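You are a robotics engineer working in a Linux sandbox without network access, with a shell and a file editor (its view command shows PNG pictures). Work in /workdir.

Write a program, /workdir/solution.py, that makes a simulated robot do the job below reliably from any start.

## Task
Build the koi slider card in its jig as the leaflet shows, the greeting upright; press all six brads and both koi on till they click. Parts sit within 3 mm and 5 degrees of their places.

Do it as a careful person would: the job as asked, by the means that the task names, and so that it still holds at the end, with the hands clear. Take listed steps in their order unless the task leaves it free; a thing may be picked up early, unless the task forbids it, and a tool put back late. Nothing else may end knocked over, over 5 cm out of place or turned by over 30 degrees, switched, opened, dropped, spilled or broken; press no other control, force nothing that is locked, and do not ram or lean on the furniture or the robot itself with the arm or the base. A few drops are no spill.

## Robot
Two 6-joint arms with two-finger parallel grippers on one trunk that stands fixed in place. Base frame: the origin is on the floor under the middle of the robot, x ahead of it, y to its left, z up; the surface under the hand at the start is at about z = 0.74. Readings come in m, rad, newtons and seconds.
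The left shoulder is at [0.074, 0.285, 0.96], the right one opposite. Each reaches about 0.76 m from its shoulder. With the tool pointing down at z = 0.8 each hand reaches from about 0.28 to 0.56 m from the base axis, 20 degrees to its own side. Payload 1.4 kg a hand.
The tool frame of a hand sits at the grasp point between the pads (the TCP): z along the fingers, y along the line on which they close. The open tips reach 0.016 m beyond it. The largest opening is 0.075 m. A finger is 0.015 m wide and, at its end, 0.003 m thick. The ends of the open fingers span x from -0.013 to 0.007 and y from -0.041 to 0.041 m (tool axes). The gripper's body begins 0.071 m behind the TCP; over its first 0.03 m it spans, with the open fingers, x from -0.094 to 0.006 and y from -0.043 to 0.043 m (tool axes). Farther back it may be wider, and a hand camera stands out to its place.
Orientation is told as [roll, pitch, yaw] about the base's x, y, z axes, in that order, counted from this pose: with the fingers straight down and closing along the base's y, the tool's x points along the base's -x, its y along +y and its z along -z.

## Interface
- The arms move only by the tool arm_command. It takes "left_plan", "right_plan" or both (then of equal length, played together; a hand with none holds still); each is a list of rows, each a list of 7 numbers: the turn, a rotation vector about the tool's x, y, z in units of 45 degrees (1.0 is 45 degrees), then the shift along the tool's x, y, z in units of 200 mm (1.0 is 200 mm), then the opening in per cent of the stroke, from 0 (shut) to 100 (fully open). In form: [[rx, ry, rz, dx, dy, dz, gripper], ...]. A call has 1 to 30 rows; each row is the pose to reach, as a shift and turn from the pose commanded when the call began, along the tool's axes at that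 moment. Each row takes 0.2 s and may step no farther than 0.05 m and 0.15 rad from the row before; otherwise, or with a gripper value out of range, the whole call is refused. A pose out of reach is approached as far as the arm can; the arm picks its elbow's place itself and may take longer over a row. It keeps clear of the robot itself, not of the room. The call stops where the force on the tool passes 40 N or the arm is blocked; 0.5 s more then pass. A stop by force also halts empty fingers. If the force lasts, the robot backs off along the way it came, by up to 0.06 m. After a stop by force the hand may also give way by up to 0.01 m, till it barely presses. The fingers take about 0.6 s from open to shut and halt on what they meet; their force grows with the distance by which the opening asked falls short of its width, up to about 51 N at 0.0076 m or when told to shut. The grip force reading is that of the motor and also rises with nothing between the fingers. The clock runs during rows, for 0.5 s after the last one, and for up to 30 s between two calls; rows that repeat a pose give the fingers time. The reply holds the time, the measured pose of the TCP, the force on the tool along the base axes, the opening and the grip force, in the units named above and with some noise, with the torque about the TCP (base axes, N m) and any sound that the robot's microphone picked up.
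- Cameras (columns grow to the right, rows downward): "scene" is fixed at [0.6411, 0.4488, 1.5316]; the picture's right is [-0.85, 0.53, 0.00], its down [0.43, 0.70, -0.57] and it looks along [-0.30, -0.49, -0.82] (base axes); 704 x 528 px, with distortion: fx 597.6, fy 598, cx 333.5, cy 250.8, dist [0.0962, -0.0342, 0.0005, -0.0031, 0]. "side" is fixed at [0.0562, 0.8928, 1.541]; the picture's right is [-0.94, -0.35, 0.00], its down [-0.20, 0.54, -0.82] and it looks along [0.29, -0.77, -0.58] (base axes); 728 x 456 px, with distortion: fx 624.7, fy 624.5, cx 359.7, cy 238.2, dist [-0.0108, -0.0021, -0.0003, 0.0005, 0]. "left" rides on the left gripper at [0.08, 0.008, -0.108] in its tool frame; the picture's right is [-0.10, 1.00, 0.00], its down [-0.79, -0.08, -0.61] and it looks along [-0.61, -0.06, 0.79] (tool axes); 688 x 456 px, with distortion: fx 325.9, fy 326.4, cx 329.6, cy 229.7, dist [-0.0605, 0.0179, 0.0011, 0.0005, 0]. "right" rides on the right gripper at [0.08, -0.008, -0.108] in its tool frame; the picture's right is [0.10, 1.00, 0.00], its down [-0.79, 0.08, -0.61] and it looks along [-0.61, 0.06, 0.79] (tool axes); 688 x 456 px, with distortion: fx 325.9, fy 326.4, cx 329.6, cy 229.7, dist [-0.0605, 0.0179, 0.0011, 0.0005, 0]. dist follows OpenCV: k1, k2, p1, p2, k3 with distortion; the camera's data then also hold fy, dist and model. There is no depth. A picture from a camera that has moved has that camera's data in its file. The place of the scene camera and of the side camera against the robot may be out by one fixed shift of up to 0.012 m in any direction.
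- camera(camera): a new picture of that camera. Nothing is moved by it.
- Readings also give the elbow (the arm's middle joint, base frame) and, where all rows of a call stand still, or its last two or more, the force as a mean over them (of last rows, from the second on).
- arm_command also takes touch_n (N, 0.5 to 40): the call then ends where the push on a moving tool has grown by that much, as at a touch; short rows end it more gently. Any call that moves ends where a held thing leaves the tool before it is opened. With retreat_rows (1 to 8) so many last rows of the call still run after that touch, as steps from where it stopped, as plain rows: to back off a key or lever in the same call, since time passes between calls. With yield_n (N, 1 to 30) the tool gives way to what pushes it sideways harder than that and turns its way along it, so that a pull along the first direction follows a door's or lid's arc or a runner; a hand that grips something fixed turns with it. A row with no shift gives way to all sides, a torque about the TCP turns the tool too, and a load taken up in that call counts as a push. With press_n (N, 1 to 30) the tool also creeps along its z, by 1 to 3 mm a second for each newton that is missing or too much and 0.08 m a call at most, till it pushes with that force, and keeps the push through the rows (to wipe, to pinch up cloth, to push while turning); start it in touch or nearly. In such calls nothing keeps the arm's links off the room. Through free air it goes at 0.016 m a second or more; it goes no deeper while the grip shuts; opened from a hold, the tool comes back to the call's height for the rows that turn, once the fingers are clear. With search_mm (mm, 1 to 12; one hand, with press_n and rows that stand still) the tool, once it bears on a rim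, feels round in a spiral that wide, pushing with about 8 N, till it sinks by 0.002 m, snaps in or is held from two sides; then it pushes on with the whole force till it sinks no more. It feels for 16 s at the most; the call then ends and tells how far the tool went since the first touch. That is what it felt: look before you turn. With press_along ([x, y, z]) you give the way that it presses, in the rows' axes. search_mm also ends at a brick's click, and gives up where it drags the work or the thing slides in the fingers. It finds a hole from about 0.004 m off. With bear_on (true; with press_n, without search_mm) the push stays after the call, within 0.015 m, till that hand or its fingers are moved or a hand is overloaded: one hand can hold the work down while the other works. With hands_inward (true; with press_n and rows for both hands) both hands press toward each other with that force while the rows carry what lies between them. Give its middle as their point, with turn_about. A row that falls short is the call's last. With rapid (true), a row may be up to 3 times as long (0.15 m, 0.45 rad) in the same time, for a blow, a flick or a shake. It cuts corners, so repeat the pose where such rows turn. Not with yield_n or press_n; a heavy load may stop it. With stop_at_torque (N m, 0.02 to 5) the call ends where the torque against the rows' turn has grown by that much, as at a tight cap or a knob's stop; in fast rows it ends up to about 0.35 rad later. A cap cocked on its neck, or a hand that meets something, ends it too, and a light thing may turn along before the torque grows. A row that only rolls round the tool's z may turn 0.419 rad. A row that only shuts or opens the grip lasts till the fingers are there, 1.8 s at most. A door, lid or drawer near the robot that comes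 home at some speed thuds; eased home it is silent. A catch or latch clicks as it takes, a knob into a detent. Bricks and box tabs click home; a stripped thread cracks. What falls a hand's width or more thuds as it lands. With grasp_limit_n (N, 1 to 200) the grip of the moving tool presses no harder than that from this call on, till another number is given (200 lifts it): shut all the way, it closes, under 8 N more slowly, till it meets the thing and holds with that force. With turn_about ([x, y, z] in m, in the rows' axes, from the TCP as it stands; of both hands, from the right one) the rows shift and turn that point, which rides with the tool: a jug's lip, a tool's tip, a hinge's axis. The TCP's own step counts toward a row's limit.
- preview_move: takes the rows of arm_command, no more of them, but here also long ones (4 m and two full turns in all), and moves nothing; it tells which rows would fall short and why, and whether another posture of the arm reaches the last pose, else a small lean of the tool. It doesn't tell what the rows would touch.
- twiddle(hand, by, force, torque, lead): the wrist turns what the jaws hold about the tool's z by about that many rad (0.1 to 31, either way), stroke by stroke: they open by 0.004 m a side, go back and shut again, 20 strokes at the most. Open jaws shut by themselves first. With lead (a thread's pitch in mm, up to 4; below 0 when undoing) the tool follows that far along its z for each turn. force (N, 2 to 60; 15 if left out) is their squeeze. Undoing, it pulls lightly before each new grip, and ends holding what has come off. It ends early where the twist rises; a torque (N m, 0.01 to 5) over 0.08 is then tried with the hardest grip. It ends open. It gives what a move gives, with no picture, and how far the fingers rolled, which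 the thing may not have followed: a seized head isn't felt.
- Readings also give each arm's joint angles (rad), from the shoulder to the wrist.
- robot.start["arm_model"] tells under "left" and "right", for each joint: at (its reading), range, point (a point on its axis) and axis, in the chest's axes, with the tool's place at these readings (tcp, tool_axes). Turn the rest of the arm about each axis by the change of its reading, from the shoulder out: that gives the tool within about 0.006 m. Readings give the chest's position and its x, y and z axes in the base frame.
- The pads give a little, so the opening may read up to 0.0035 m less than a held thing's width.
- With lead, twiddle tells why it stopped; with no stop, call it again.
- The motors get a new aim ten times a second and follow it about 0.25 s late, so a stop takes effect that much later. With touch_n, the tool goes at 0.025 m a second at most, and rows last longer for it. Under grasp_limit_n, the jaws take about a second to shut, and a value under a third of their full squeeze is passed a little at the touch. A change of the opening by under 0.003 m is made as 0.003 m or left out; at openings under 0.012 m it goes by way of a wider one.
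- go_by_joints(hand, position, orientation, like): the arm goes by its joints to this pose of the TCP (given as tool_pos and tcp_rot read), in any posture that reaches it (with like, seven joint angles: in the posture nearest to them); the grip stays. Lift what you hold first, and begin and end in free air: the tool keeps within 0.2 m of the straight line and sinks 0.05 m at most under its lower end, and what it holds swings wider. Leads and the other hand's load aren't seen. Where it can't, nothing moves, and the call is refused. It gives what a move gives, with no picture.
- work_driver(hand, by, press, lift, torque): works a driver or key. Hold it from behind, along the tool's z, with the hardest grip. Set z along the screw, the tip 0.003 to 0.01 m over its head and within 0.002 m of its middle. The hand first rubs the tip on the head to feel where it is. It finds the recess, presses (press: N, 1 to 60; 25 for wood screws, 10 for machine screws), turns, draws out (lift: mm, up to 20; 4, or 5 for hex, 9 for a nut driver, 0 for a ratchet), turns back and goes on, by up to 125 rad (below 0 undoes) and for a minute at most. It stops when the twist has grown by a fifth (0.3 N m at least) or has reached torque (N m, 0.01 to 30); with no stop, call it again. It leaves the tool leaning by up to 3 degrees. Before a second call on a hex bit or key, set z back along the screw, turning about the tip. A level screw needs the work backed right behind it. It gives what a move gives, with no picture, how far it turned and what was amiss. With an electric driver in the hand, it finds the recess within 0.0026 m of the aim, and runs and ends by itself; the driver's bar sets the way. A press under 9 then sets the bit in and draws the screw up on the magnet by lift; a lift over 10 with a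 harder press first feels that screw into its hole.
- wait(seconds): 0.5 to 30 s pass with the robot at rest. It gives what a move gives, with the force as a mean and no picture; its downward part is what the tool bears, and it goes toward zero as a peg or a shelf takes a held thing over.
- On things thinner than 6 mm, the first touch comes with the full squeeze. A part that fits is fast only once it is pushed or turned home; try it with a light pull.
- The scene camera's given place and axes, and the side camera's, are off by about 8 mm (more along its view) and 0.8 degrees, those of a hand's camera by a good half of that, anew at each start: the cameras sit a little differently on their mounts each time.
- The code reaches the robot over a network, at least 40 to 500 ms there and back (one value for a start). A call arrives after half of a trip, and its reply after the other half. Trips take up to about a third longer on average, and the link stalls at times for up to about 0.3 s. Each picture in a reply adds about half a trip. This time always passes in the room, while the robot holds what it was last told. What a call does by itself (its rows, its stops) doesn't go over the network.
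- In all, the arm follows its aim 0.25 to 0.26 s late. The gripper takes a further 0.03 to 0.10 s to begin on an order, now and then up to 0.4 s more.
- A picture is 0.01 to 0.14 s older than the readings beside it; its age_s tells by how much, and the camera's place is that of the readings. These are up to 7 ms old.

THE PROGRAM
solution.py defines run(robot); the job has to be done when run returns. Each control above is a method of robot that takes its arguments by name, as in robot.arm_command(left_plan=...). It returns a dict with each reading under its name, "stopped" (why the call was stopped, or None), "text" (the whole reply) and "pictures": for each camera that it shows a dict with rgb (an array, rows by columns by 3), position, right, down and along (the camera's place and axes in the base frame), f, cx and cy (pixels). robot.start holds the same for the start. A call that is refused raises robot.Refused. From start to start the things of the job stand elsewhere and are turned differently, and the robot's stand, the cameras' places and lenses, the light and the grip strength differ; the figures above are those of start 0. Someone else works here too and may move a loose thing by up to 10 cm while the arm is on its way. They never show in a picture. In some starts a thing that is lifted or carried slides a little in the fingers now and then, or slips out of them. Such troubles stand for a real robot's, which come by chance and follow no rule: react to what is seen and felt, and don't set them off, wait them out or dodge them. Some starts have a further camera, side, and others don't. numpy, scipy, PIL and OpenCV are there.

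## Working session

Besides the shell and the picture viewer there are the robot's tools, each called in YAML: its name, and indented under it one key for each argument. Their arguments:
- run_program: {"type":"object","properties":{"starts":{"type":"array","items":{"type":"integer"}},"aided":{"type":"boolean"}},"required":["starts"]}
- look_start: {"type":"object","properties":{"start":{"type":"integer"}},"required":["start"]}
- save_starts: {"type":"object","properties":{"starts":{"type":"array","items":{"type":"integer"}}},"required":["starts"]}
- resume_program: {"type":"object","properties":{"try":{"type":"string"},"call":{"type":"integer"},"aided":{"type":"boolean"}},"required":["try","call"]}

Start 0 reads:
time: 0.0
left_tool_pos: [0.2722, 0.0247, 0.9626]
left_tcp_rot: [-0.002, -0.005, -0.002]
left_force: [0.6, -0.1, 0.3]
left_moment: [0.02, -0.02, 0.01]
left_width: 0.075
left_grasp_force: 0.1
left_joint angles: [0.822, 0.4, 0.0, 1.412, 1.325, 1.573, 0.82]
left_elbow: [0.1429, 0.21, 1.2029]
right_tool_pos: [0.3247, -0.2234, 0.9615]
right_tcp_rot: [0.004, 0.004, 0.0]
right_force: [-0.4, 0.0, -0.7]
right_moment: [0.02, 0.0, 0.0]
right_width: 0.075
right_grasp_force: 0.0
right_joint angles: [0.241, 0.18, 0.0, 1.703, 1.262, 1.566, 0.241]
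right_elbow: [0.125, -0.284, 1.2201]
chest position: [-0.0, 0.0001, 0.96]
chest axes: [[1.0, 0.0, 0.0], [0.0, 1.0, 0.0], [0.0, 0.0, 1.0]]
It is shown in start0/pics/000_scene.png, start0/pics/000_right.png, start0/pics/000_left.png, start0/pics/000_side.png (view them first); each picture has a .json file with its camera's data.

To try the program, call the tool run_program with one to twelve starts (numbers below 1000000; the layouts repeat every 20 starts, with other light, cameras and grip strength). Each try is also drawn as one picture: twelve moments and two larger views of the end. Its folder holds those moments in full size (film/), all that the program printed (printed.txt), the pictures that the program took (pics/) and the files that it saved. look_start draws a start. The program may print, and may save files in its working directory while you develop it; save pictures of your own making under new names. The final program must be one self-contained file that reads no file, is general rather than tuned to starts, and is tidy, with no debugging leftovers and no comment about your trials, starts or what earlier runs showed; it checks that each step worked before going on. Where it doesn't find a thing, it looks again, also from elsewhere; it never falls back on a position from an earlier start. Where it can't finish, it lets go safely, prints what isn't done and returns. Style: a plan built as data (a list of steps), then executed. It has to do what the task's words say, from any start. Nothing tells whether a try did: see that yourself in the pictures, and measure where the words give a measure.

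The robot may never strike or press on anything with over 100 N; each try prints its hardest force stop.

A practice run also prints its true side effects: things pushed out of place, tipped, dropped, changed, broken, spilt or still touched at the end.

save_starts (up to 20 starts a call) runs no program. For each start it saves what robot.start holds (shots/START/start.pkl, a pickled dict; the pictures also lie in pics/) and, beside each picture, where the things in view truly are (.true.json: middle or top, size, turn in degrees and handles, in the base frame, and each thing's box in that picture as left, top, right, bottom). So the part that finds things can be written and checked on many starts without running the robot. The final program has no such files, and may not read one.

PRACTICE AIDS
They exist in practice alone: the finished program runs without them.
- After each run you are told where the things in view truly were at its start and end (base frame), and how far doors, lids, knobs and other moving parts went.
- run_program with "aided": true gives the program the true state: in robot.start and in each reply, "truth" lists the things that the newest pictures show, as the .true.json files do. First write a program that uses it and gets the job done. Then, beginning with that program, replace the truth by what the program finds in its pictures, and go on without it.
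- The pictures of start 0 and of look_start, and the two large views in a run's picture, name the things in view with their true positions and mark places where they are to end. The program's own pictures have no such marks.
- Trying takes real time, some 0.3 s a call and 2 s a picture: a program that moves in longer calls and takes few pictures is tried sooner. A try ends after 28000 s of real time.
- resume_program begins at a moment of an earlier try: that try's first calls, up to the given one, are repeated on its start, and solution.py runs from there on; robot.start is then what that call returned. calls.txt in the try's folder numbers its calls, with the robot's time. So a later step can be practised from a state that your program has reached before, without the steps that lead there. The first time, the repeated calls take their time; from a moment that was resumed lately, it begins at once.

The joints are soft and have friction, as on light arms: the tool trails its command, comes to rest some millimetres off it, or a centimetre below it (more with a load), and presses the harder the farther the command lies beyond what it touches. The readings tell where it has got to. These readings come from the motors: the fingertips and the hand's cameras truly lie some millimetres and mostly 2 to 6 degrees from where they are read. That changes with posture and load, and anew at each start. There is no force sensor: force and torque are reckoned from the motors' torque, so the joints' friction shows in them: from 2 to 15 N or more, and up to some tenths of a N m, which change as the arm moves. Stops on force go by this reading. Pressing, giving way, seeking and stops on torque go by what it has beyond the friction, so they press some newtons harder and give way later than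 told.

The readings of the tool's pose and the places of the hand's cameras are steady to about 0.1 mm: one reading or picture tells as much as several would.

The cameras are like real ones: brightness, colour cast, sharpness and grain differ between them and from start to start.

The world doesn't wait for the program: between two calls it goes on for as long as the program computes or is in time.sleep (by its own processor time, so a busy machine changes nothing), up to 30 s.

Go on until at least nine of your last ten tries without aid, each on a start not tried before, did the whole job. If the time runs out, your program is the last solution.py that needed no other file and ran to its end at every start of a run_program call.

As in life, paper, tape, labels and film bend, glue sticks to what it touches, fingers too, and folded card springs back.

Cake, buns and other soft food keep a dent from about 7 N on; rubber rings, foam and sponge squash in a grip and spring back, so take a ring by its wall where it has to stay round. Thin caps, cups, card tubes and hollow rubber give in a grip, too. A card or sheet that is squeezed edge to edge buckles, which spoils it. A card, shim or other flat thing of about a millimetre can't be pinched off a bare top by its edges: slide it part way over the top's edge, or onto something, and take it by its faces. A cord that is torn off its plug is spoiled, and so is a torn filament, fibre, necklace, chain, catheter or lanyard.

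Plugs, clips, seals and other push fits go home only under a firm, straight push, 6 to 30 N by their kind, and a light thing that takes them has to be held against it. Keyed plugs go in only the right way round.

```bash
cd /workdir; ls -laR . | head -60; nproc; free -g; python3 -c "import cv2, scipy, numpy; print(cv2.__version__, scipy.__version__, numpy.__version__)"
```

```text
.:
total 16
drwxr-xr-x  4 agent agent 4096 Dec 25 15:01 .
drwxr-xr-x 22 root  root  4096 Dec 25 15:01 ..
drwxr-xr-x  2 agent agent 4096 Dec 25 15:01 pics
drwxr-xr-x  3 agent agent 4096 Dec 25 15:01 start0

./pics:
total 8
drwxr-xr-x 2 agent agent 4096 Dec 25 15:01 .
drwxr-xr-x 4 agent agent 4096 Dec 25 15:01 ..

./start0:
total 12
drwxr-xr-x 3 agent agent 4096 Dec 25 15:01 .
drwxr-xr-x 4 agent agent 4096 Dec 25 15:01 ..
drwxr-xr-x 2 agent agent 4096 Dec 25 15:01 pics

./start0/pics:
total 1896
drwxr-xr-x 2 agent agent   4096 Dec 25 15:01 .
drwxr-xr-x 3 agent agent   4096 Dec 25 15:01 ..
-rw-r--r-- 1 agent agent    278 Jan  1  1970 000_left.json
-rw-r--r-- 1 agent agent 422477 Jan  1  1970 000_left.png
-rw-r--r-- 1 agent agent    275 Jan  1  1970 000_right.json
-rw-r--r-- 1 agent agent 440902 Jan  1  1970 000_right.png
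-rw-r--r-- 1 agent agent    277 Jan  1  1970 000_scene.json
-rw-r--r-- 1 agent agent 542144 Jan  1  1970 000_scene.png
-rw-r--r-- 1 agent agent    278 Jan  1  1970 000_side.json
-rw-r--r-- 1 agent agent 501541 Jan  1  1970 000_side.png
2
               total        used        free      shared  buff/cache   available
Mem:               3           0           3           0           0           3
Swap:              0           0           0
4.12.0 1.16.1 2.3.5
```

View /workdir/start0/pics/000_scene.png

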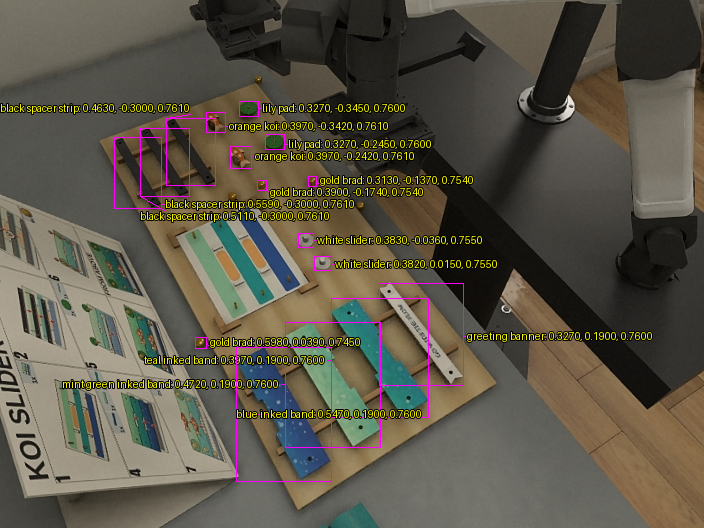

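View /workdir/start0/pics/000_right.png

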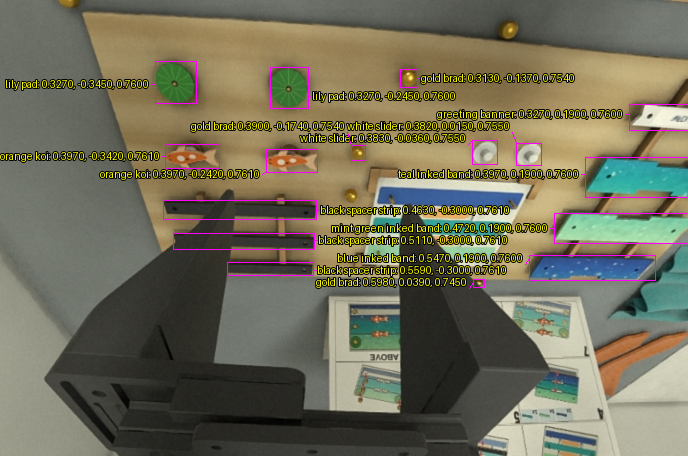

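View /workdir/start0/pics/000_left.png

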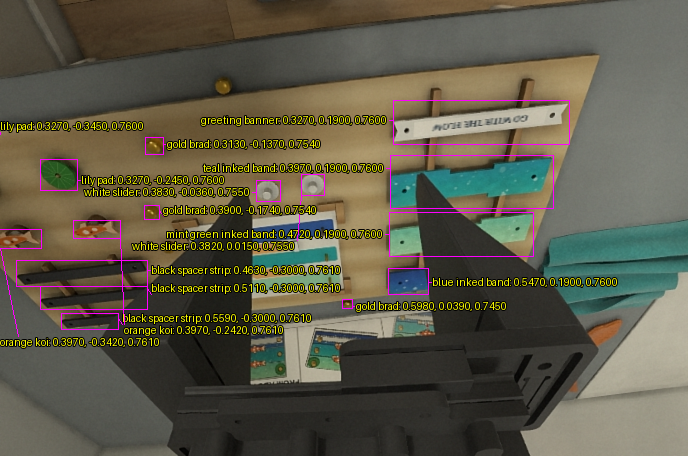

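View /workdir/start0/pics/000_side.png

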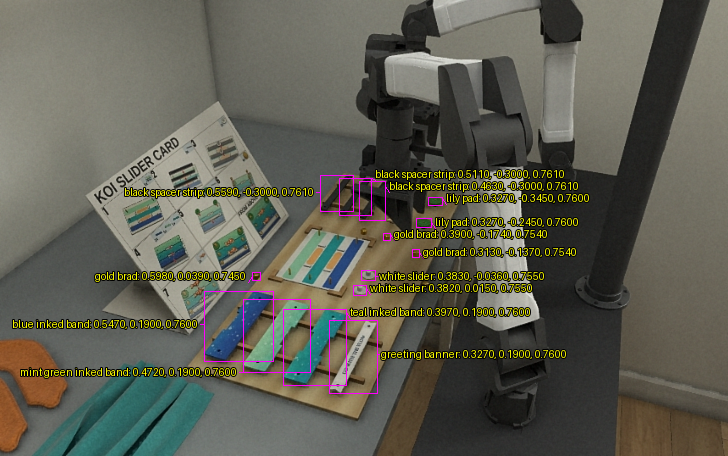

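save_starts:
  starts: [0,1,2,3,4,5,6,7,8,9,10,11,12,13,14,15,16,17,18,19]

```text
shots/0: start.pkl, pics/000_scene.true.json, pics/000_right.true.json, pics/000_left.true.json, pics/000_side.true.json
shots/1: start.pkl, pics/000_scene.true.json, pics/000_right.true.json, pics/000_left.true.json, pics/000_side.true.json
shots/2: start.pkl, pics/000_scene.true.json, pics/000_right.true.json, pics/000_left.true.json, pics/000_side.true.json
shots/3: start.pkl, pics/000_scene.true.json, pics/000_right.true.json, pics/000_left.true.json, pics/000_side.true.json
shots/4: start.pkl, pics/000_scene.true.json, pics/000_right.true.json, pics/000_left.true.json, pics/000_side.true.json
shots/5: start.pkl, pics/000_scene.true.json, pics/000_right.true.json, pics/000_left.true.json, pics/000_side.true.json
shots/6: start.pkl, pics/000_scene.true.json, pics/000_right.true.json, pics/000_left.true.json, pics/000_side.true.json
shots/7: start.pkl, pics/000_scene.true.json, pics/000_right.true.json, pics/000_left.true.json, pics/000_side.true.json
shots/8: start.pkl, pics/000_scene.true.json, pics/000_right.true.json, pics/000_left.true.json, pics/000_side.true.json
shots/9: start.pkl, pics/000_scene.true.json, pics/000_right.true.json, pics/000_left.true.json, pics/000_side.true.json
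shots/10: start.pkl, pics/000_scene.true.json, pics/000_right.true.json, pics/000_left.true.json, pics/000_side.true.json
shots/11: start.pkl, pics/000_scene.true.json, pics/000_right.true.json, pics/000_left.true.json, pics/000_side.true.json
shots/12: start.pkl, pics/000_scene.true.json, pics/000_right.true.json, pics/000_left.true.json, pics/000_side.true.json
shots/13: start.pkl, pics/000_scene.true.json, pics/000_right.true.json, pics/000_left.true.json, pics/000_side.true.json
shots/14: start.pkl, pics/000_scene.true.json, pics/000_right.true.json, pics/000_left.true.json, pics/000_side.true.json
shots/15: start.pkl, pics/000_scene.true.json, pics/000_right.true.json, pics/000_left.true.json, pics/000_side.true.json
shots/16: start.pkl, pics/000_scene.true.json, pics/000_right.true.json, pics/000_left.true.json, pics/000_side.true.json
shots/17: start.pkl, pics/000_scene.true.json, pics/000_right.true.json, pics/000_left.true.json, pics/000_side.true.json
shots/18: start.pkl, pics/000_scene.true.json, pics/000_right.true.json, pics/000_left.true.json, pics/000_side.true.json
shots/19: start.pkl, pics/000_scene.true.json, pics/000_right.true.json, pics/000_left.true.json, pics/000_side.true.json
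```

```bash
cd /workdir; cat start0/pics/*.json; ls -R shots | head -40
```

```text
{"position": [0.1929, 0.0329, 1.0702], "right": [0.1002, 0.9949, -0.0033], "down": [0.7834, -0.0768, 0.6167], "along": [0.6133, -0.0644, -0.7872], "f": 325.9, "cx": 329.6, "cy": 229.7, "fy": 326.4, "dist": [-0.0605, 0.0179, 0.0011, 0.0005, 0], "model": "radial", "age_s": 0.043}{"position": [0.2451, -0.2326, 1.07], "right": [-0.0968, 0.9953, 0.0031], "down": [0.7891, 0.0749, 0.6097], "along": [0.6066, 0.0614, -0.7927], "f": 325.9, "cx": 329.6, "cy": 229.7, "fy": 326.4, "dist": [-0.0605, 0.0179, 0.0011, 0.0005, 0], "model": "radial", "age_s": 0.055}{"position": [0.6411, 0.4488, 1.5316], "right": [-0.8502, 0.5265, 0.0], "down": [0.4321, 0.6978, -0.5713], "along": [-0.3008, -0.4857, -0.8207], "f": 597.6, "cx": 333.5, "cy": 250.8, "fy": 598.0, "dist": [0.0962, -0.0342, 0.0005, -0.0031, 0], "model": "radial", "age_s": 0.094}{"position": [0.0562, 0.8928, 1.541], "right": [-0.9372, -0.3487, 0.0], "down": [-0.2008, 0.5398, -0.8175], "along": [0.2851, -0.7662, -0.5759], "f": 624.7, "cx": 359.7, "cy": 238.2, "fy": 624.5, "dist": [-0.0108, -0.0021, -0.0003, 0.0005, 0], "model": "radial", "age_s": 0.099}shots:
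0
1
10
11
12
13
14
15
16
17
18
19
2
3
4
5
6
7
8
9

shots/0:
pics
start.pkl

shots/0/pics:
000_left.json
000_left.png
000_left.true.json
000_right.json
000_right.png
000_right.true.json
000_scene.json
000_scene.png
000_scene.true.json
000_side.json
000_side.png
000_side.true.json
```

```bash
cd /workdir; cat shots/0/pics/000_scene.true.json; echo; python3 -c "
import pickle
s=pickle.load(open('shots/0/start.pkl','rb'))
for k,v in s.items():
    if k=='pictures':
        for c,p in v.items(): print(c,{a:(b if a!='rgb' else b.shape) for a,b in p.items()})
    else: print(k,':',v)
"
```

```text
{"time_s": 0.0, "things": [{"name": "black spacer strip", "centre": [0.559, -0.3, 0.761], "size": [0.17, 0.016, 0.004], "yaw": -90.0, "tilt": 0, "foot_top_z": [0.759, 0.763], "box": [114, 137, 161, 208]}, {"name": "black spacer strip", "centre": [0.511, -0.3, 0.761], "size": [0.17, 0.016, 0.004], "yaw": -90.0, "tilt": 0, "foot_top_z": [0.759, 0.763], "box": [140, 128, 189, 196]}, {"name": "black spacer strip", "centre": [0.463, -0.3, 0.761], "size": [0.17, 0.016, 0.004], "yaw": -90.0, "tilt": 0, "foot_top_z": [0.759, 0.763], "box": [166, 118, 215, 185]}, {"name": "mint green inked band", "centre": [0.472, 0.19, 0.76], "size": [0.178, 0.042, 0.003], "yaw": -90.0, "tilt": 0, "foot_top_z": [0.759, 0.762], "box": [285, 322, 380, 447]}, {"name": "teal inked band", "centre": [0.397, 0.19, 0.76], "size": [0.178, 0.042, 0.003], "yaw": -90.0, "tilt": 0, "foot_top_z": [0.759, 0.762], "box": [331, 298, 428, 417]}, {"name": "blue inked band", "centre": [0.547, 0.19, 0.76], "size": [0.178, 0.042, 0.003], "yaw": -90.0, "tilt": 0, "foot_top_z": [0.759, 0.762], "box": [236, 347, 331, 481]}, {"name": "greeting banner", "centre": [0.327, 0.19, 0.76], "size": [0.17, 0.02, 0.003], "yaw": -90.0, "tilt":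 0, "foot_top_z": [0.759, 0.762], "box": [379, 283, 463, 385]}, {"name": "lily pad", "centre": [0.327, -0.245, 0.76], "size": [0.034, 0.032, 0.003], "yaw": -90.0, "tilt": 0, "foot_top_z": [0.759, 0.762], "box": [265, 134, 284, 149]}, {"name": "white slider", "centre": [0.383, -0.036, 0.755], "size": [0.026, 0.026, 0.013], "yaw": -130.0, "tilt": 0, "foot_top_z": [0.749, 0.762], "box": [298, 233, 313, 247]}, {"name": "lily pad", "centre": [0.327, -0.345, 0.76], "size": [0.034, 0.032, 0.003], "yaw": -90.0, "tilt": 0, "foot_top_z": [0.759, 0.762], "box": [239, 101, 258, 116]}, {"name": "white slider", "centre": [0.382, 0.015, 0.755], "size": [0.026, 0.026, 0.013], "yaw": 57.0, "tilt": 0, "foot_top_z": [0.749, 0.762], "box": [314, 256, 331, 270]}, {"name": "orange koi", "centre": [0.397, -0.242, 0.761], "size": [0.051, 0.023, 0.009], "yaw": -90.0, "tilt": 0, "foot_top_z": [0.757, 0.766], "box": [230, 146, 251, 168]}, {"name": "orange koi", "centre": [0.397, -0.342, 0.761], "size": [0.051, 0.023, 0.009], "yaw": -90.0, "tilt": 0, "foot_top_z": [0.757, 0.766], "box": [206, 112, 225, 132]}, {"name": "gold brad", "centre": [0.39, -0.174, 0.754], "size": [0.014, 0.014, 0.011], "yaw": -125.0, "tilt": 0, "foot_top_z": [0.749, 0.76], "box": [257, 180, 266, 190]}, {"name": "gold brad", "centre": [0.598, 0.039, 0.745], "size": [0.014, 0.014, 0.011], "yaw": -145.0, "tilt": 0, "foot_top_z": [0.74, 0.751], "box": [195, 337, 206, 348]}, {"name": "gold brad", "centre": [0.313, -0.137, 0.754], "size": [0.014, 0.014, 0.011], "yaw": -117.0, "tilt": 0, "foot_top_z": [0.749, 0.76], "box": [308, 176, 316, 186]}]}
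stopped : None
text : time: 0.0
left_tool_pos: [0.2722, 0.0247, 0.9626]
left_tcp_rot: [-0.002, -0.005, -0.002]
left_force: [0.6, -0.1, 0.3]
left_moment: [0.02, -0.02, 0.01]
left_width: 0.075
left_grasp_force: 0.1
left_joint angles: [0.822, 0.4, 0.0, 1.412, 1.325, 1.573, 0.82]
left_elbow: [0.1429, 0.21, 1.2029]
right_tool_pos: [0.3247, -0.2234, 0.9615]
right_tcp_rot: [0.004, 0.004, 0.0]
right_force: [-0.4, 0.0, -0.7]
right_moment: [0.02, 0.0, 0.0]
right_width: 0.075
right_grasp_force: 0.0
right_joint angles: [0.241, 0.18, 0.0, 1.703, 1.262, 1.566, 0.241]
right_elbow: [0.125, -0.284, 1.2201]
chest position: [-0.0, 0.0001, 0.96]
chest axes: [[1.0, 0.0, 0.0], [0.0, 1.0, 0.0], [0.0, 0.0, 1.0]]
time : 0.0
left_tool_pos : [0.2722, 0.0247, 0.9626]
left_tcp_rot : [-0.002, -0.005, -0.002]
left_force : [0.6, -0.1, 0.3]
left_moment : [0.02, -0.02, 0.01]
left_width : 0.075
left_grasp_force : 0.1
left_joint angles : [0.822, 0.4, 0.0, 1.412, 1.325, 1.573, 0.82]
left_elbow : [0.1429, 0.21, 1.2029]
right_tool_pos : [0.3247, -0.2234, 0.9615]
right_tcp_rot : [0.004, 0.004, 0.0]
right_force : [-0.4, 0.0, -0.7]
right_moment : [0.02, 0.0, 0.0]
right_width : 0.075
right_grasp_force : 0.0
right_joint angles : [0.241, 0.18, 0.0, 1.703, 1.262, 1.566, 0.241]
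right_elbow : [0.125, -0.284, 1.2201]
chest position : [-0.0, 0.0001, 0.96]
chest axes : [[1.0, 0.0, 0.0], [0.0, 1.0, 0.0], [0.0, 0.0, 1.0]]
scene {'position': array([0.6411, 0.4488, 1.5316]), 'right': array([-0.8502,  0.5265,  0.    ]), 'down': array([ 0.4321,  0.6978, -0.5713]), 'along': array([-0.3008, -0.4857, -0.8207]), 'f': 597.6, 'cx': 333.5, 'cy': 250.8, 'fy': 598.0, 'dist': array([ 0.0962, -0.0342,  0.0005, -0.0031,  0.    ]), 'model': 'radial', 'age_s': 0.094, 'rgb': (528, 704, 3)}
right {'position': array([ 0.2451, -0.2326,  1.07  ]), 'right': array([-0.0968,  0.9953,  0.0031]), 'down': array([0.7891, 0.0749, 0.6097]), 'along': array([ 0.6066,  0.0614, -0.7927]), 'f': 325.9, 'cx': 329.6, 'cy': 229.7, 'fy': 326.4, 'dist': array([-0.0605,  0.0179,  0.0011,  0.0005,  0.    ]), 'model': 'radial', 'age_s': 0.055, 'rgb': (456, 688, 3)}
left {'position': array([0.1929, 0.0329, 1.0702]), 'right': array([ 0.1002,  0.9949, -0.0033]), 'down': array([ 0.7834, -0.0768,  0.6167]), 'along': array([ 0.6133, -0.0644, -0.7872]), 'f': 325.9, 'cx': 329.6, 'cy': 229.7, 'fy': 326.4, 'dist': array([-0.0605,  0.0179,  0.0011,  0.0005,  0.    ]), 'model': 'radial', 'age_s': 0.043, 'rgb': (456, 688, 3)}
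side {'position': array([0.0562, 0.8928, 1.541 ]), 'right': array([-0.9372, -0.3487,  0.    ]), 'down': array([-0.2008,  0.5398, -0.8175]), 'along': array([ 0.2851, -0.7662, -0.5759]), 'f': 624.7, 'cx': 359.7, 'cy': 238.2, 'fy': 624.5, 'dist': array([-0.0108, -0.0021, -0.0003,  0.0005,  0.    ]), 'model': 'radial', 'age_s': 0.099, 'rgb': (456, 728, 3)}
arm_model : {'left': {'at': [0.82222, 0.39951, 0.0, 1.41232, 1.32453, 1.57254, 0.81996], 'range': [[-2.58309, 3.01942], [-1.53589, 2.05949], [0.0, 0.0], [0.03491, 3.05433], [-1.53589, 1.53589], [0.03491, 3.10669], [-2.05949, 2.05949]], 'point': [[0.06, 0.3, -0.0409], [0.0736, 0.2853, 0.0], [0.0736, 0.2853, 0.0], [0.1435, 0.2101, 0.2432], [0.3152, 0.0253, 0.243], [0.3423, -0.0039, 0.1692], [0.3156, 0.0249, 0.1337]], 'axis': [[0.0, 0.0, -1.0], [0.7327, 0.6806, 0.0], [0.0, 0.0, 0.0], [0.7327, 0.6806, 0.0], [0.7327, 0.6806, 0.0], [0.6806, -0.7327, 0.0052], [-0.0048, 0.0026, 1.0]], 'slides': [False, False, False, False, False, False, False], 'tcp': [0.2722, 0.0247, 0.0025], 'tool_axes': [[-1.0, 0.0022, -0.0048], [0.0022, 1.0, -0.0026], [0.0048, -0.0026, -1.0]]}, 'right': {'at': [0.24086, 0.17925, 0.0, 1.70327, 1.26222, 1.56608, 0.2412], 'range': [[-2.58309, 3.01942], [-1.53589, 2.05949], [0.0, 0.0], [0.03491, 3.05433], [-1.53589, 1.53589], [0.03491, 3.10669], [-2.05949, 2.05949]], 'point': [[0.06, -0.3, -0.0409], [0.0794, -0.2952, 0.0], [0.0794, -0.2952, 0.0], [0.1251, -0.284, 0.2598], [0.3694, -0.224, 0.2418], [0.4076, -0.2147, 0.1676], [0.3691, -0.2239, 0.1325]], 'axis': [[0.0, 0.0, 1.0], [-0.2385, 0.9712, 0.0], [0.0, 0.0, 0.0], [-0.2385, 0.9712, 0.0], [-0.2385, 0.9712, 0.0], [-0.9712, -0.2385, 0.0031], [-0.0042, 0.0038, -1.0]], 'slides': [False, False, False, False, False, False, False], 'tcp': [0.3245, -0.2234, 0.0016], 'tool_axes':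 [[-1.0, 0.0005, 0.0042], [0.0005, 1.0, 0.0038], [-0.0042, 0.0038, -1.0]]}}
```

View /workdir/shots/0/pics/000_scene.png

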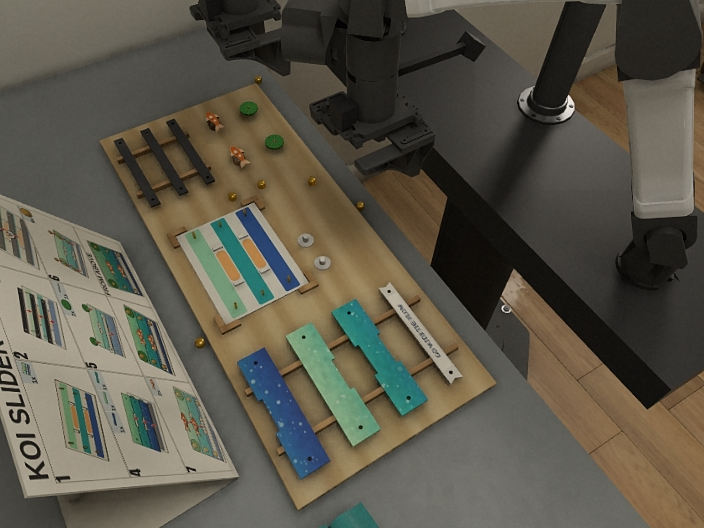

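```bash
cd /workdir; mkdir -p tmp; cat > tmp/mont.py <<'E'
import sys, cv2, numpy as np
def mont(files, out, cols=2, size=None):
    ims=[cv2.imread(f) if isinstance(f,str) else f for f in files]
    if size is None: size=(max(i.shape[1] for i in ims), max(i.shape[0] for i in ims))
    o=[]
    for i in ims:
        s=min(size[0]/i.shape[1], size[1]/i.shape[0])
        r=cv2.resize(i,None,fx=s,fy=s,interpolation=cv2.INTER_AREA if s<1 else cv2.INTER_CUBIC)
        c=np.zeros((size[1],size[0],3),np.uint8); c[:min(r.shape[0],size[1]),:min(r.shape[1],size[0])]=r[:size[1],:size[0]]; o.append(c)
    while len(o)%cols: o.append(np.zeros_like(o[0]))
    cv2.imwrite(out,np.vstack([np.hstack(o[k:k+cols]) for k in range(0,len(o),cols)]))
if __name__=='__main__':
    mont(sys.argv[3:],sys.argv[1],int(sys.argv[2]))
E
python3 tmp/mont.py tmp/m1.png 3 shots/{1,2,3,4,5,6,7,8,9}/pics/000_scene.png
python3 tmp/mont.py tmp/m2.png 3 shots/{10,11,12,13,14,15,16,17,18}/pics/000_scene.png
python3 - <<'E'
import json,glob,pickle
for s in range(20):
    th={}
    for f in glob.glob(f'shots/{s}/pics/*.true.json'):
        for t in json.load(open(f))['things']:
            th[(t['name'],tuple(t['centre']))]=t
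    st=pickle.load(open(f'shots/{s}/start.pkl','rb'))
    print('---',s, st['left_tool_pos'], st['right_tool_pos'], st['chest position'], st['pictures']['scene']['position'])
    print('; '.join(f"{k[0].split()[-2][:5]}_{k[0].split()[-1][:4]} {k[1][0]:.3f},{k[1][1]:.3f},{k[1][2]:.3f} {t['yaw']:.0f}" for k,t in sorted(th.items())))
E
```

```text
--- 0 [0.2722, 0.0247, 0.9626] [0.3247, -0.2234, 0.9615] [-0.0, 0.0001, 0.96] [0.6411 0.4488 1.5316]
space_stri 0.463,-0.300,0.761 -90; space_stri 0.511,-0.300,0.761 -90; space_stri 0.559,-0.300,0.761 -90; inked_band 0.547,0.190,0.760 -90; gold_brad 0.313,-0.137,0.754 -117; gold_brad 0.390,-0.174,0.754 -125; gold_brad 0.598,0.039,0.745 -145; greet_bann 0.327,0.190,0.760 -90; lily_pad 0.327,-0.345,0.760 -90; lily_pad 0.327,-0.245,0.760 -90; inked_band 0.472,0.190,0.760 -90; orang_koi 0.397,-0.342,0.761 -90; orang_koi 0.397,-0.242,0.761 -90; inked_band 0.397,0.190,0.760 -90; white_slid 0.382,0.015,0.755 57; white_slid 0.383,-0.036,0.755 -130
--- 1 [0.3013, 0.1456, 0.9619] [0.2593, -0.0825, 1.0089] [0.0, 0.0, 0.96] [0.6462 0.7034 1.4198]
space_stri 0.463,-0.150,0.761 -90; space_stri 0.511,-0.150,0.761 -90; space_stri 0.559,-0.150,0.761 -90; inked_band 0.547,0.340,0.760 -90; gold_brad 0.288,0.333,0.754 72; gold_brad 0.381,0.017,0.754 -43; gold_brad 0.579,0.181,0.754 -36; greet_bann 0.327,0.340,0.760 -90; lily_pad 0.327,-0.195,0.760 -90; lily_pad 0.327,-0.095,0.760 -90; inked_band 0.472,0.340,0.760 -90; orang_koi 0.397,-0.192,0.761 -90; orang_koi 0.397,-0.092,0.761 -90; inked_band 0.397,0.340,0.760 -90; white_slid 0.373,0.090,0.755 66; white_slid 0.437,0.221,0.755 -16
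--- 2 [0.2719, 0.01, 0.9615] [0.3059, -0.3214, 1.0136] [-0.0001, 0.0001, 0.9601] [ 0.7293 -0.4018  1.538 ]
space_stri 0.363,-0.300,0.761 -90; space_stri 0.411,-0.300,0.761 -90; space_stri 0.459,-0.300,0.761 -90; inked_band 0.447,0.190,0.760 -90; gold_brad 0.169,-0.030,0.745 -104; gold_brad 0.182,-0.296,0.754 -109; gold_brad 0.221,-0.101,0.754 60; greet_bann 0.227,0.190,0.760 -90; lily_pad 0.227,-0.345,0.760 -90; lily_pad 0.227,-0.245,0.760 -90; inked_band 0.372,0.190,0.760 -90; orang_koi 0.297,-0.342,0.761 -90; orang_koi 0.297,-0.242,0.761 -90; inked_band 0.297,0.190,0.760 -90; white_slid 0.270,-0.095,0.755 -90; white_slid 0.270,0.017,0.755 124
--- 3 [0.2889, 0.4205, 0.959] [0.2263, -0.4983, 1.0223] [-0.0001, -0.0, 0.96] [0.3583 0.6864 1.5464]
space_stri 0.563,-0.300,0.761 -90; space_stri 0.611,-0.300,0.761 -90; space_stri 0.659,-0.300,0.761 -90; inked_band 0.647,0.190,0.760 -90; gold_brad 0.366,-0.160,0.745 24; gold_brad 0.379,-0.012,0.754 -100; gold_brad 0.685,0.055,0.754 8; greet_bann 0.427,0.190,0.760 -90; lily_pad 0.427,-0.345,0.760 -90; lily_pad 0.427,-0.245,0.760 -90; inked_band 0.572,0.190,0.760 -90; orang_koi 0.497,-0.342,0.761 -90; orang_koi 0.497,-0.242,0.761 -90; inked_band 0.497,0.190,0.760 -90; white_slid 0.470,-0.095,0.755 -90; white_slid 0.470,-0.015,0.755 -90
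--- 4 [0.3226, 0.0894, 0.9613] [0.2446, -0.4814, 0.9938] [-0.0001, -0.0001, 0.9601] [0.8694 0.5319 1.9224]
space_stri 0.513,-0.250,0.761 -90; space_stri 0.561,-0.250,0.761 -90; space_stri 0.609,-0.250,0.761 -90; inked_band 0.597,0.240,0.760 -90; gold_brad 0.341,0.330,0.754 -94; gold_brad 0.475,-0.141,0.754 -89; gold_brad 0.610,0.124,0.754 113; greet_bann 0.377,0.240,0.760 -90; lily_pad 0.377,-0.295,0.760 -90; lily_pad 0.377,-0.195,0.760 -90; inked_band 0.522,0.240,0.760 -90; orang_koi 0.447,-0.292,0.761 -90; orang_koi 0.447,-0.192,0.761 -90; inked_band 0.447,0.240,0.760 -90; white_slid 0.417,0.092,0.755 -78; white_slid 0.420,-0.045,0.755 -90
--- 5 [0.2784, 0.4436, 0.9601] [0.295, -0.1563, 1.0059] [-0.0003, -0.0, 0.96] [0.6644 0.5761 1.5866]
space_stri 0.463,-0.250,0.761 -90; space_stri 0.511,-0.250,0.761 -90; space_stri 0.559,-0.250,0.761 -90; inked_band 0.547,0.240,0.760 -90; gold_brad 0.351,0.081,0.754 116; gold_brad 0.386,-0.107,0.754 65; gold_brad 0.521,0.120,0.754 100; greet_bann 0.327,0.240,0.760 -90; lily_pad 0.327,-0.295,0.760 -90; lily_pad 0.327,-0.195,0.760 -90; inked_band 0.472,0.240,0.760 -90; orang_koi 0.397,-0.292,0.761 -90; orang_koi 0.397,-0.192,0.761 -90; inked_band 0.397,0.240,0.760 -90; white_slid 0.387,-0.009,0.755 152; white_slid 0.434,0.119,0.755 15
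--- 6 [0.2495, 0.4828, 0.9613] [0.2652, -0.0622, 0.9613] [-0.0, 0.0001, 0.9599] [0.8519 0.6051 1.538 ]
space_stri 0.563,-0.150,0.761 -90; space_stri 0.611,-0.150,0.761 -90; space_stri 0.659,-0.150,0.761 -90; inked_band 0.647,0.340,0.760 -90; gold_brad 0.360,-0.004,0.745 1; gold_brad 0.365,0.376,0.745 147; gold_brad 0.659,0.217,0.754 -29; greet_bann 0.427,0.340,0.760 -90; lily_pad 0.427,-0.195,0.760 -90; lily_pad 0.427,-0.095,0.760 -90; inked_band 0.572,0.340,0.760 -90; orang_koi 0.497,-0.192,0.761 -90; orang_koi 0.497,-0.092,0.761 -90; inked_band 0.497,0.340,0.760 -90; white_slid 0.470,0.055,0.755 -90; white_slid 0.474,0.218,0.755 61
--- 7 [0.3206, 0.0981, 0.9617] [0.3435, -0.1927, 0.9612] [0.0001, 0.0, 0.9601] [0.0988 0.7143 1.3519]
space_stri 0.463,-0.250,0.761 -90; space_stri 0.511,-0.250,0.761 -90; space_stri 0.559,-0.250,0.761 -90; inked_band 0.547,0.240,0.760 -90; gold_brad 0.260,0.156,0.745 17; gold_brad 0.265,-0.024,0.745 124; gold_brad 0.268,0.365,0.745 74; greet_bann 0.327,0.240,0.760 -90; lily_pad 0.327,-0.295,0.760 -90; lily_pad 0.327,-0.195,0.760 -90; inked_band 0.472,0.240,0.760 -90; orang_koi 0.397,-0.292,0.761 -90; orang_koi 0.397,-0.192,0.761 -90; inked_band 0.397,0.240,0.760 -90; white_slid 0.371,0.116,0.755 54; white_slid 0.376,-0.004,0.755 -80
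--- 8 [0.2807, 0.4339, 0.9609] [0.3227, -0.2269, 0.9619] [-0.0, 0.0002, 0.9601] [0.323  0.9089 1.0457]
space_stri 0.513,-0.250,0.761 -90; space_stri 0.561,-0.250,0.761 -90; space_stri 0.609,-0.250,0.761 -90; inked_band 0.597,0.240,0.760 -90; gold_brad 0.331,-0.104,0.754 149; gold_brad 0.340,0.217,0.754 -29; gold_brad 0.372,0.009,0.754 165; greet_bann 0.377,0.240,0.760 -90; lily_pad 0.377,-0.295,0.760 -90; lily_pad 0.377,-0.195,0.760 -90; inked_band 0.522,0.240,0.760 -90; orang_koi 0.447,-0.292,0.761 -90; orang_koi 0.447,-0.192,0.761 -90; inked_band 0.447,0.240,0.760 -90; white_slid 0.420,0.035,0.755 -90; white_slid 0.435,0.082,0.755 39
--- 9 [0.2898, 0.1645, 0.9832] [0.2657, -0.0625, 0.9617] [-0.0, 0.0002, 0.96] [0.1316 0.8256 1.3293]
space_stri 0.513,-0.100,0.761 -90; space_stri 0.561,-0.100,0.761 -90; space_stri 0.609,-0.100,0.761 -90; inked_band 0.597,0.390,0.760 -90; gold_brad 0.318,0.266,0.749 120; gold_brad 0.330,-0.071,0.754 -134; gold_brad 0.379,0.175,0.754 165; greet_bann 0.377,0.390,0.760 -90; lily_pad 0.377,-0.145,0.760 -90; lily_pad 0.377,-0.045,0.760 -90; inked_band 0.522,0.390,0.760 -90; orang_koi 0.447,-0.142,0.761 -90; orang_koi 0.447,-0.042,0.761 -90; inked_band 0.447,0.390,0.760 -90; white_slid 0.420,0.105,0.755 -90; white_slid 0.437,0.223,0.755 17
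--- 10 [0.3014, 0.1448, 0.9875] [0.2984, -0.1509, 0.9997] [0.0, -0.0003, 0.96] [0.7367 0.0528 1.6975]
space_stri 0.513,-0.150,0.761 -90; space_stri 0.561,-0.150,0.761 -90; space_stri 0.609,-0.150,0.761 -90; inked_band 0.597,0.340,0.760 -90; gold_brad 0.312,0.013,0.745 26; gold_brad 0.328,0.300,0.754 139; gold_brad 0.441,0.015,0.754 126; greet_bann 0.377,0.340,0.760 -90; lily_pad 0.377,-0.195,0.760 -90; lily_pad 0.377,-0.095,0.760 -90; inked_band 0.522,0.340,0.760 -90; orang_koi 0.447,-0.192,0.761 -90; orang_koi 0.447,-0.092,0.761 -90; inked_band 0.447,0.340,0.760 -90; white_slid 0.424,0.200,0.755 141; white_slid 0.471,0.217,0.755 87
--- 11 [0.2674, 0.0523, 0.9622] [0.2366, -0.4941, 0.9614] [0.0, 0.0001, 0.9599] [ 0.9345 -0.1999  1.635 ]
space_stri 0.513,-0.300,0.761 -90; space_stri 0.561,-0.300,0.761 -90; space_stri 0.609,-0.300,0.761 -90; inked_band 0.597,0.190,0.760 -90; gold_brad 0.329,0.060,0.754 67; gold_brad 0.364,0.031,0.754 139; gold_brad 0.369,-0.198,0.754 54; greet_bann 0.377,0.190,0.760 -90; lily_pad 0.377,-0.345,0.760 -90; lily_pad 0.377,-0.245,0.760 -90; inked_band 0.522,0.190,0.760 -90; orang_koi 0.447,-0.342,0.761 -90; orang_koi 0.447,-0.242,0.761 -90; inked_band 0.447,0.190,0.760 -90; white_slid 0.420,-0.015,0.755 -90; white_slid 0.423,-0.125,0.755 96
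--- 12 [0.3135, 0.1182, 0.9617] [0.3304, -0.2159, 0.9616] [-0.0, 0.0001, 0.96] [0.8013 0.617  1.3515]
space_stri 0.463,-0.200,0.761 -90; space_stri 0.511,-0.200,0.761 -90; space_stri 0.559,-0.200,0.761 -90; inked_band 0.547,0.290,0.760 -90; gold_brad 0.266,-0.169,0.745 38; gold_brad 0.282,-0.063,0.754 31; gold_brad 0.295,-0.015,0.754 -146; greet_bann 0.327,0.290,0.760 -90; lily_pad 0.327,-0.245,0.760 -90; lily_pad 0.327,-0.145,0.760 -90; inked_band 0.472,0.290,0.760 -90; orang_koi 0.397,-0.242,0.761 -90; orang_koi 0.397,-0.142,0.761 -90; inked_band 0.397,0.290,0.760 -90; white_slid 0.371,0.117,0.755 75; white_slid 0.391,0.158,0.755 1
--- 13 [0.296, 0.2614, 1.0307] [0.2659, -0.0629, 0.9616] [0.0002, 0.0001, 0.9599] [0.0691 0.7157 1.4746]
space_stri 0.463,-0.100,0.761 -90; space_stri 0.511,-0.100,0.761 -90; space_stri 0.559,-0.100,0.761 -90; inked_band 0.547,0.390,0.760 -90; gold_brad 0.311,0.035,0.754 -46; gold_brad 0.358,-0.085,0.754 173; gold_brad 0.600,0.329,0.745 76; greet_bann 0.327,0.390,0.760 -90; lily_pad 0.327,-0.145,0.760 -90; lily_pad 0.327,-0.045,0.760 -90; inked_band 0.472,0.390,0.760 -90; orang_koi 0.397,-0.142,0.761 -90; orang_koi 0.397,-0.042,0.761 -90; inked_band 0.397,0.390,0.760 -90; white_slid 0.370,0.185,0.755 -90; white_slid 0.375,0.236,0.755 152
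--- 14 [0.2695, 0.037, 0.9616] [0.3272, -0.2201, 0.9617] [0.0001, -0.0001, 0.9601] [ 0.0242 -0.0098  1.4642]
space_stri 0.413,-0.300,0.761 -90; space_stri 0.461,-0.300,0.761 -90; space_stri 0.509,-0.300,0.761 -90; inked_band 0.497,0.190,0.760 -90; gold_brad 0.205,0.003,0.745 17; gold_brad 0.229,-0.061,0.754 -74; gold_brad 0.330,-0.179,0.754 6; greet_bann 0.277,0.190,0.760 -90; lily_pad 0.277,-0.345,0.760 -90; lily_pad 0.277,-0.245,0.760 -90; inked_band 0.422,0.190,0.760 -90; orang_koi 0.347,-0.342,0.761 -90; orang_koi 0.347,-0.242,0.761 -90; inked_band 0.347,0.190,0.760 -90; white_slid 0.320,-0.095,0.755 -90; white_slid 0.336,0.022,0.755 -60
--- 15 [0.2606, 0.0833, 1.0019] [0.3275, -0.2213, 0.9963] [0.0, 0.0, 0.9601] [0.4754 0.6586 1.3422]
space_stri 0.413,-0.300,0.761 -90; space_stri 0.461,-0.300,0.761 -90; space_stri 0.509,-0.300,0.761 -90; inked_band 0.497,0.190,0.760 -90; gold_brad 0.211,-0.046,0.747 91; gold_brad 0.300,-0.014,0.754 149; gold_brad 0.306,0.064,0.754 4; greet_bann 0.277,0.190,0.760 -90; lily_pad 0.277,-0.345,0.760 -90; lily_pad 0.277,-0.245,0.760 -90; inked_band 0.422,0.190,0.760 -90; orang_koi 0.347,-0.342,0.761 -90; orang_koi 0.347,-0.242,0.761 -90; inked_band 0.347,0.190,0.760 -90; white_slid 0.334,0.027,0.755 -177; white_slid 0.337,-0.072,0.755 94
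--- 16 [0.2598, 0.0828, 1.0206] [0.2601, -0.4645, 0.9598] [0.0001, -0.0, 0.9599] [0.6855 0.0676 1.7815]
space_stri 0.513,-0.200,0.761 -90; space_stri 0.561,-0.200,0.761 -90; space_stri 0.609,-0.200,0.761 -90; inked_band 0.597,0.290,0.760 -90; gold_brad 0.382,0.008,0.754 173; gold_brad 0.428,-0.060,0.754 -145; gold_brad 0.599,-0.081,0.754 172; greet_bann 0.377,0.290,0.760 -90; lily_pad 0.377,-0.245,0.760 -90; lily_pad 0.377,-0.145,0.760 -90; inked_band 0.522,0.290,0.760 -90; orang_koi 0.447,-0.242,0.761 -90; orang_koi 0.447,-0.142,0.761 -90; inked_band 0.447,0.290,0.760 -90; white_slid 0.420,0.005,0.755 -90; white_slid 0.431,0.137,0.755 4
--- 17 [0.325, 0.2774, 0.9898] [0.2719, -0.0126, 0.9615] [-0.0001, 0.0001, 0.96] [0.6424 0.7536 1.4212]
space_stri 0.463,-0.100,0.761 -90; space_stri 0.511,-0.100,0.761 -90; space_stri 0.559,-0.100,0.761 -90; inked_band 0.547,0.390,0.760 -90; gold_brad 0.263,0.292,0.745 45; gold_brad 0.265,0.445,0.745 126; gold_brad 0.600,0.134,0.745 14; greet_bann 0.327,0.390,0.760 -90; lily_pad 0.327,-0.145,0.760 -90; lily_pad 0.327,-0.045,0.760 -90; inked_band 0.472,0.390,0.760 -90; orang_koi 0.397,-0.142,0.761 -90; orang_koi 0.397,-0.042,0.761 -90; inked_band 0.397,0.390,0.760 -90; white_slid 0.377,0.259,0.755 159; white_slid 0.380,0.200,0.755 20
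--- 18 [0.3197, 0.0989, 0.9616] [0.3215, -0.2281, 0.9616] [-0.0, -0.0, 0.96] [ 0.0243 -0.0119  1.4646]
space_stri 0.413,-0.300,0.761 -90; space_stri 0.461,-0.300,0.761 -90; space_stri 0.509,-0.300,0.761 -90; inked_band 0.497,0.190,0.760 -90; gold_brad 0.219,0.107,0.748 111; gold_brad 0.235,0.224,0.754 127; gold_brad 0.278,-0.070,0.754 76; greet_bann 0.277,0.190,0.760 -90; lily_pad 0.277,-0.345,0.760 -90; lily_pad 0.277,-0.245,0.760 -90; inked_band 0.422,0.190,0.760 -90; orang_koi 0.347,-0.342,0.761 -90; orang_koi 0.347,-0.242,0.761 -90; inked_band 0.347,0.190,0.760 -90; white_slid 0.320,-0.095,0.755 -90; white_slid 0.330,0.044,0.755 -132
--- 19 [0.3335, 0.2117, 0.9617] [0.2861, -0.4263, 0.9977] [0.0, 0.0001, 0.9601] [0.762  0.5743 1.5186]
space_stri 0.463,-0.150,0.761 -90; space_stri 0.511,-0.150,0.761 -90; space_stri 0.559,-0.150,0.761 -90; inked_band 0.547,0.340,0.760 -90; gold_brad 0.256,0.092,0.745 -47; gold_brad 0.284,0.241,0.754 -124; gold_brad 0.580,0.048,0.754 -46; greet_bann 0.327,0.340,0.760 -90; lily_pad 0.327,-0.195,0.760 -90; lily_pad 0.327,-0.095,0.760 -90; inked_band 0.472,0.340,0.760 -90; orang_koi 0.397,-0.192,0.761 -90; orang_koi 0.397,-0.092,0.761 -90; inked_band 0.397,0.340,0.760 -90; white_slid 0.378,0.154,0.755 34; white_slid 0.392,0.201,0.755 -176
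```

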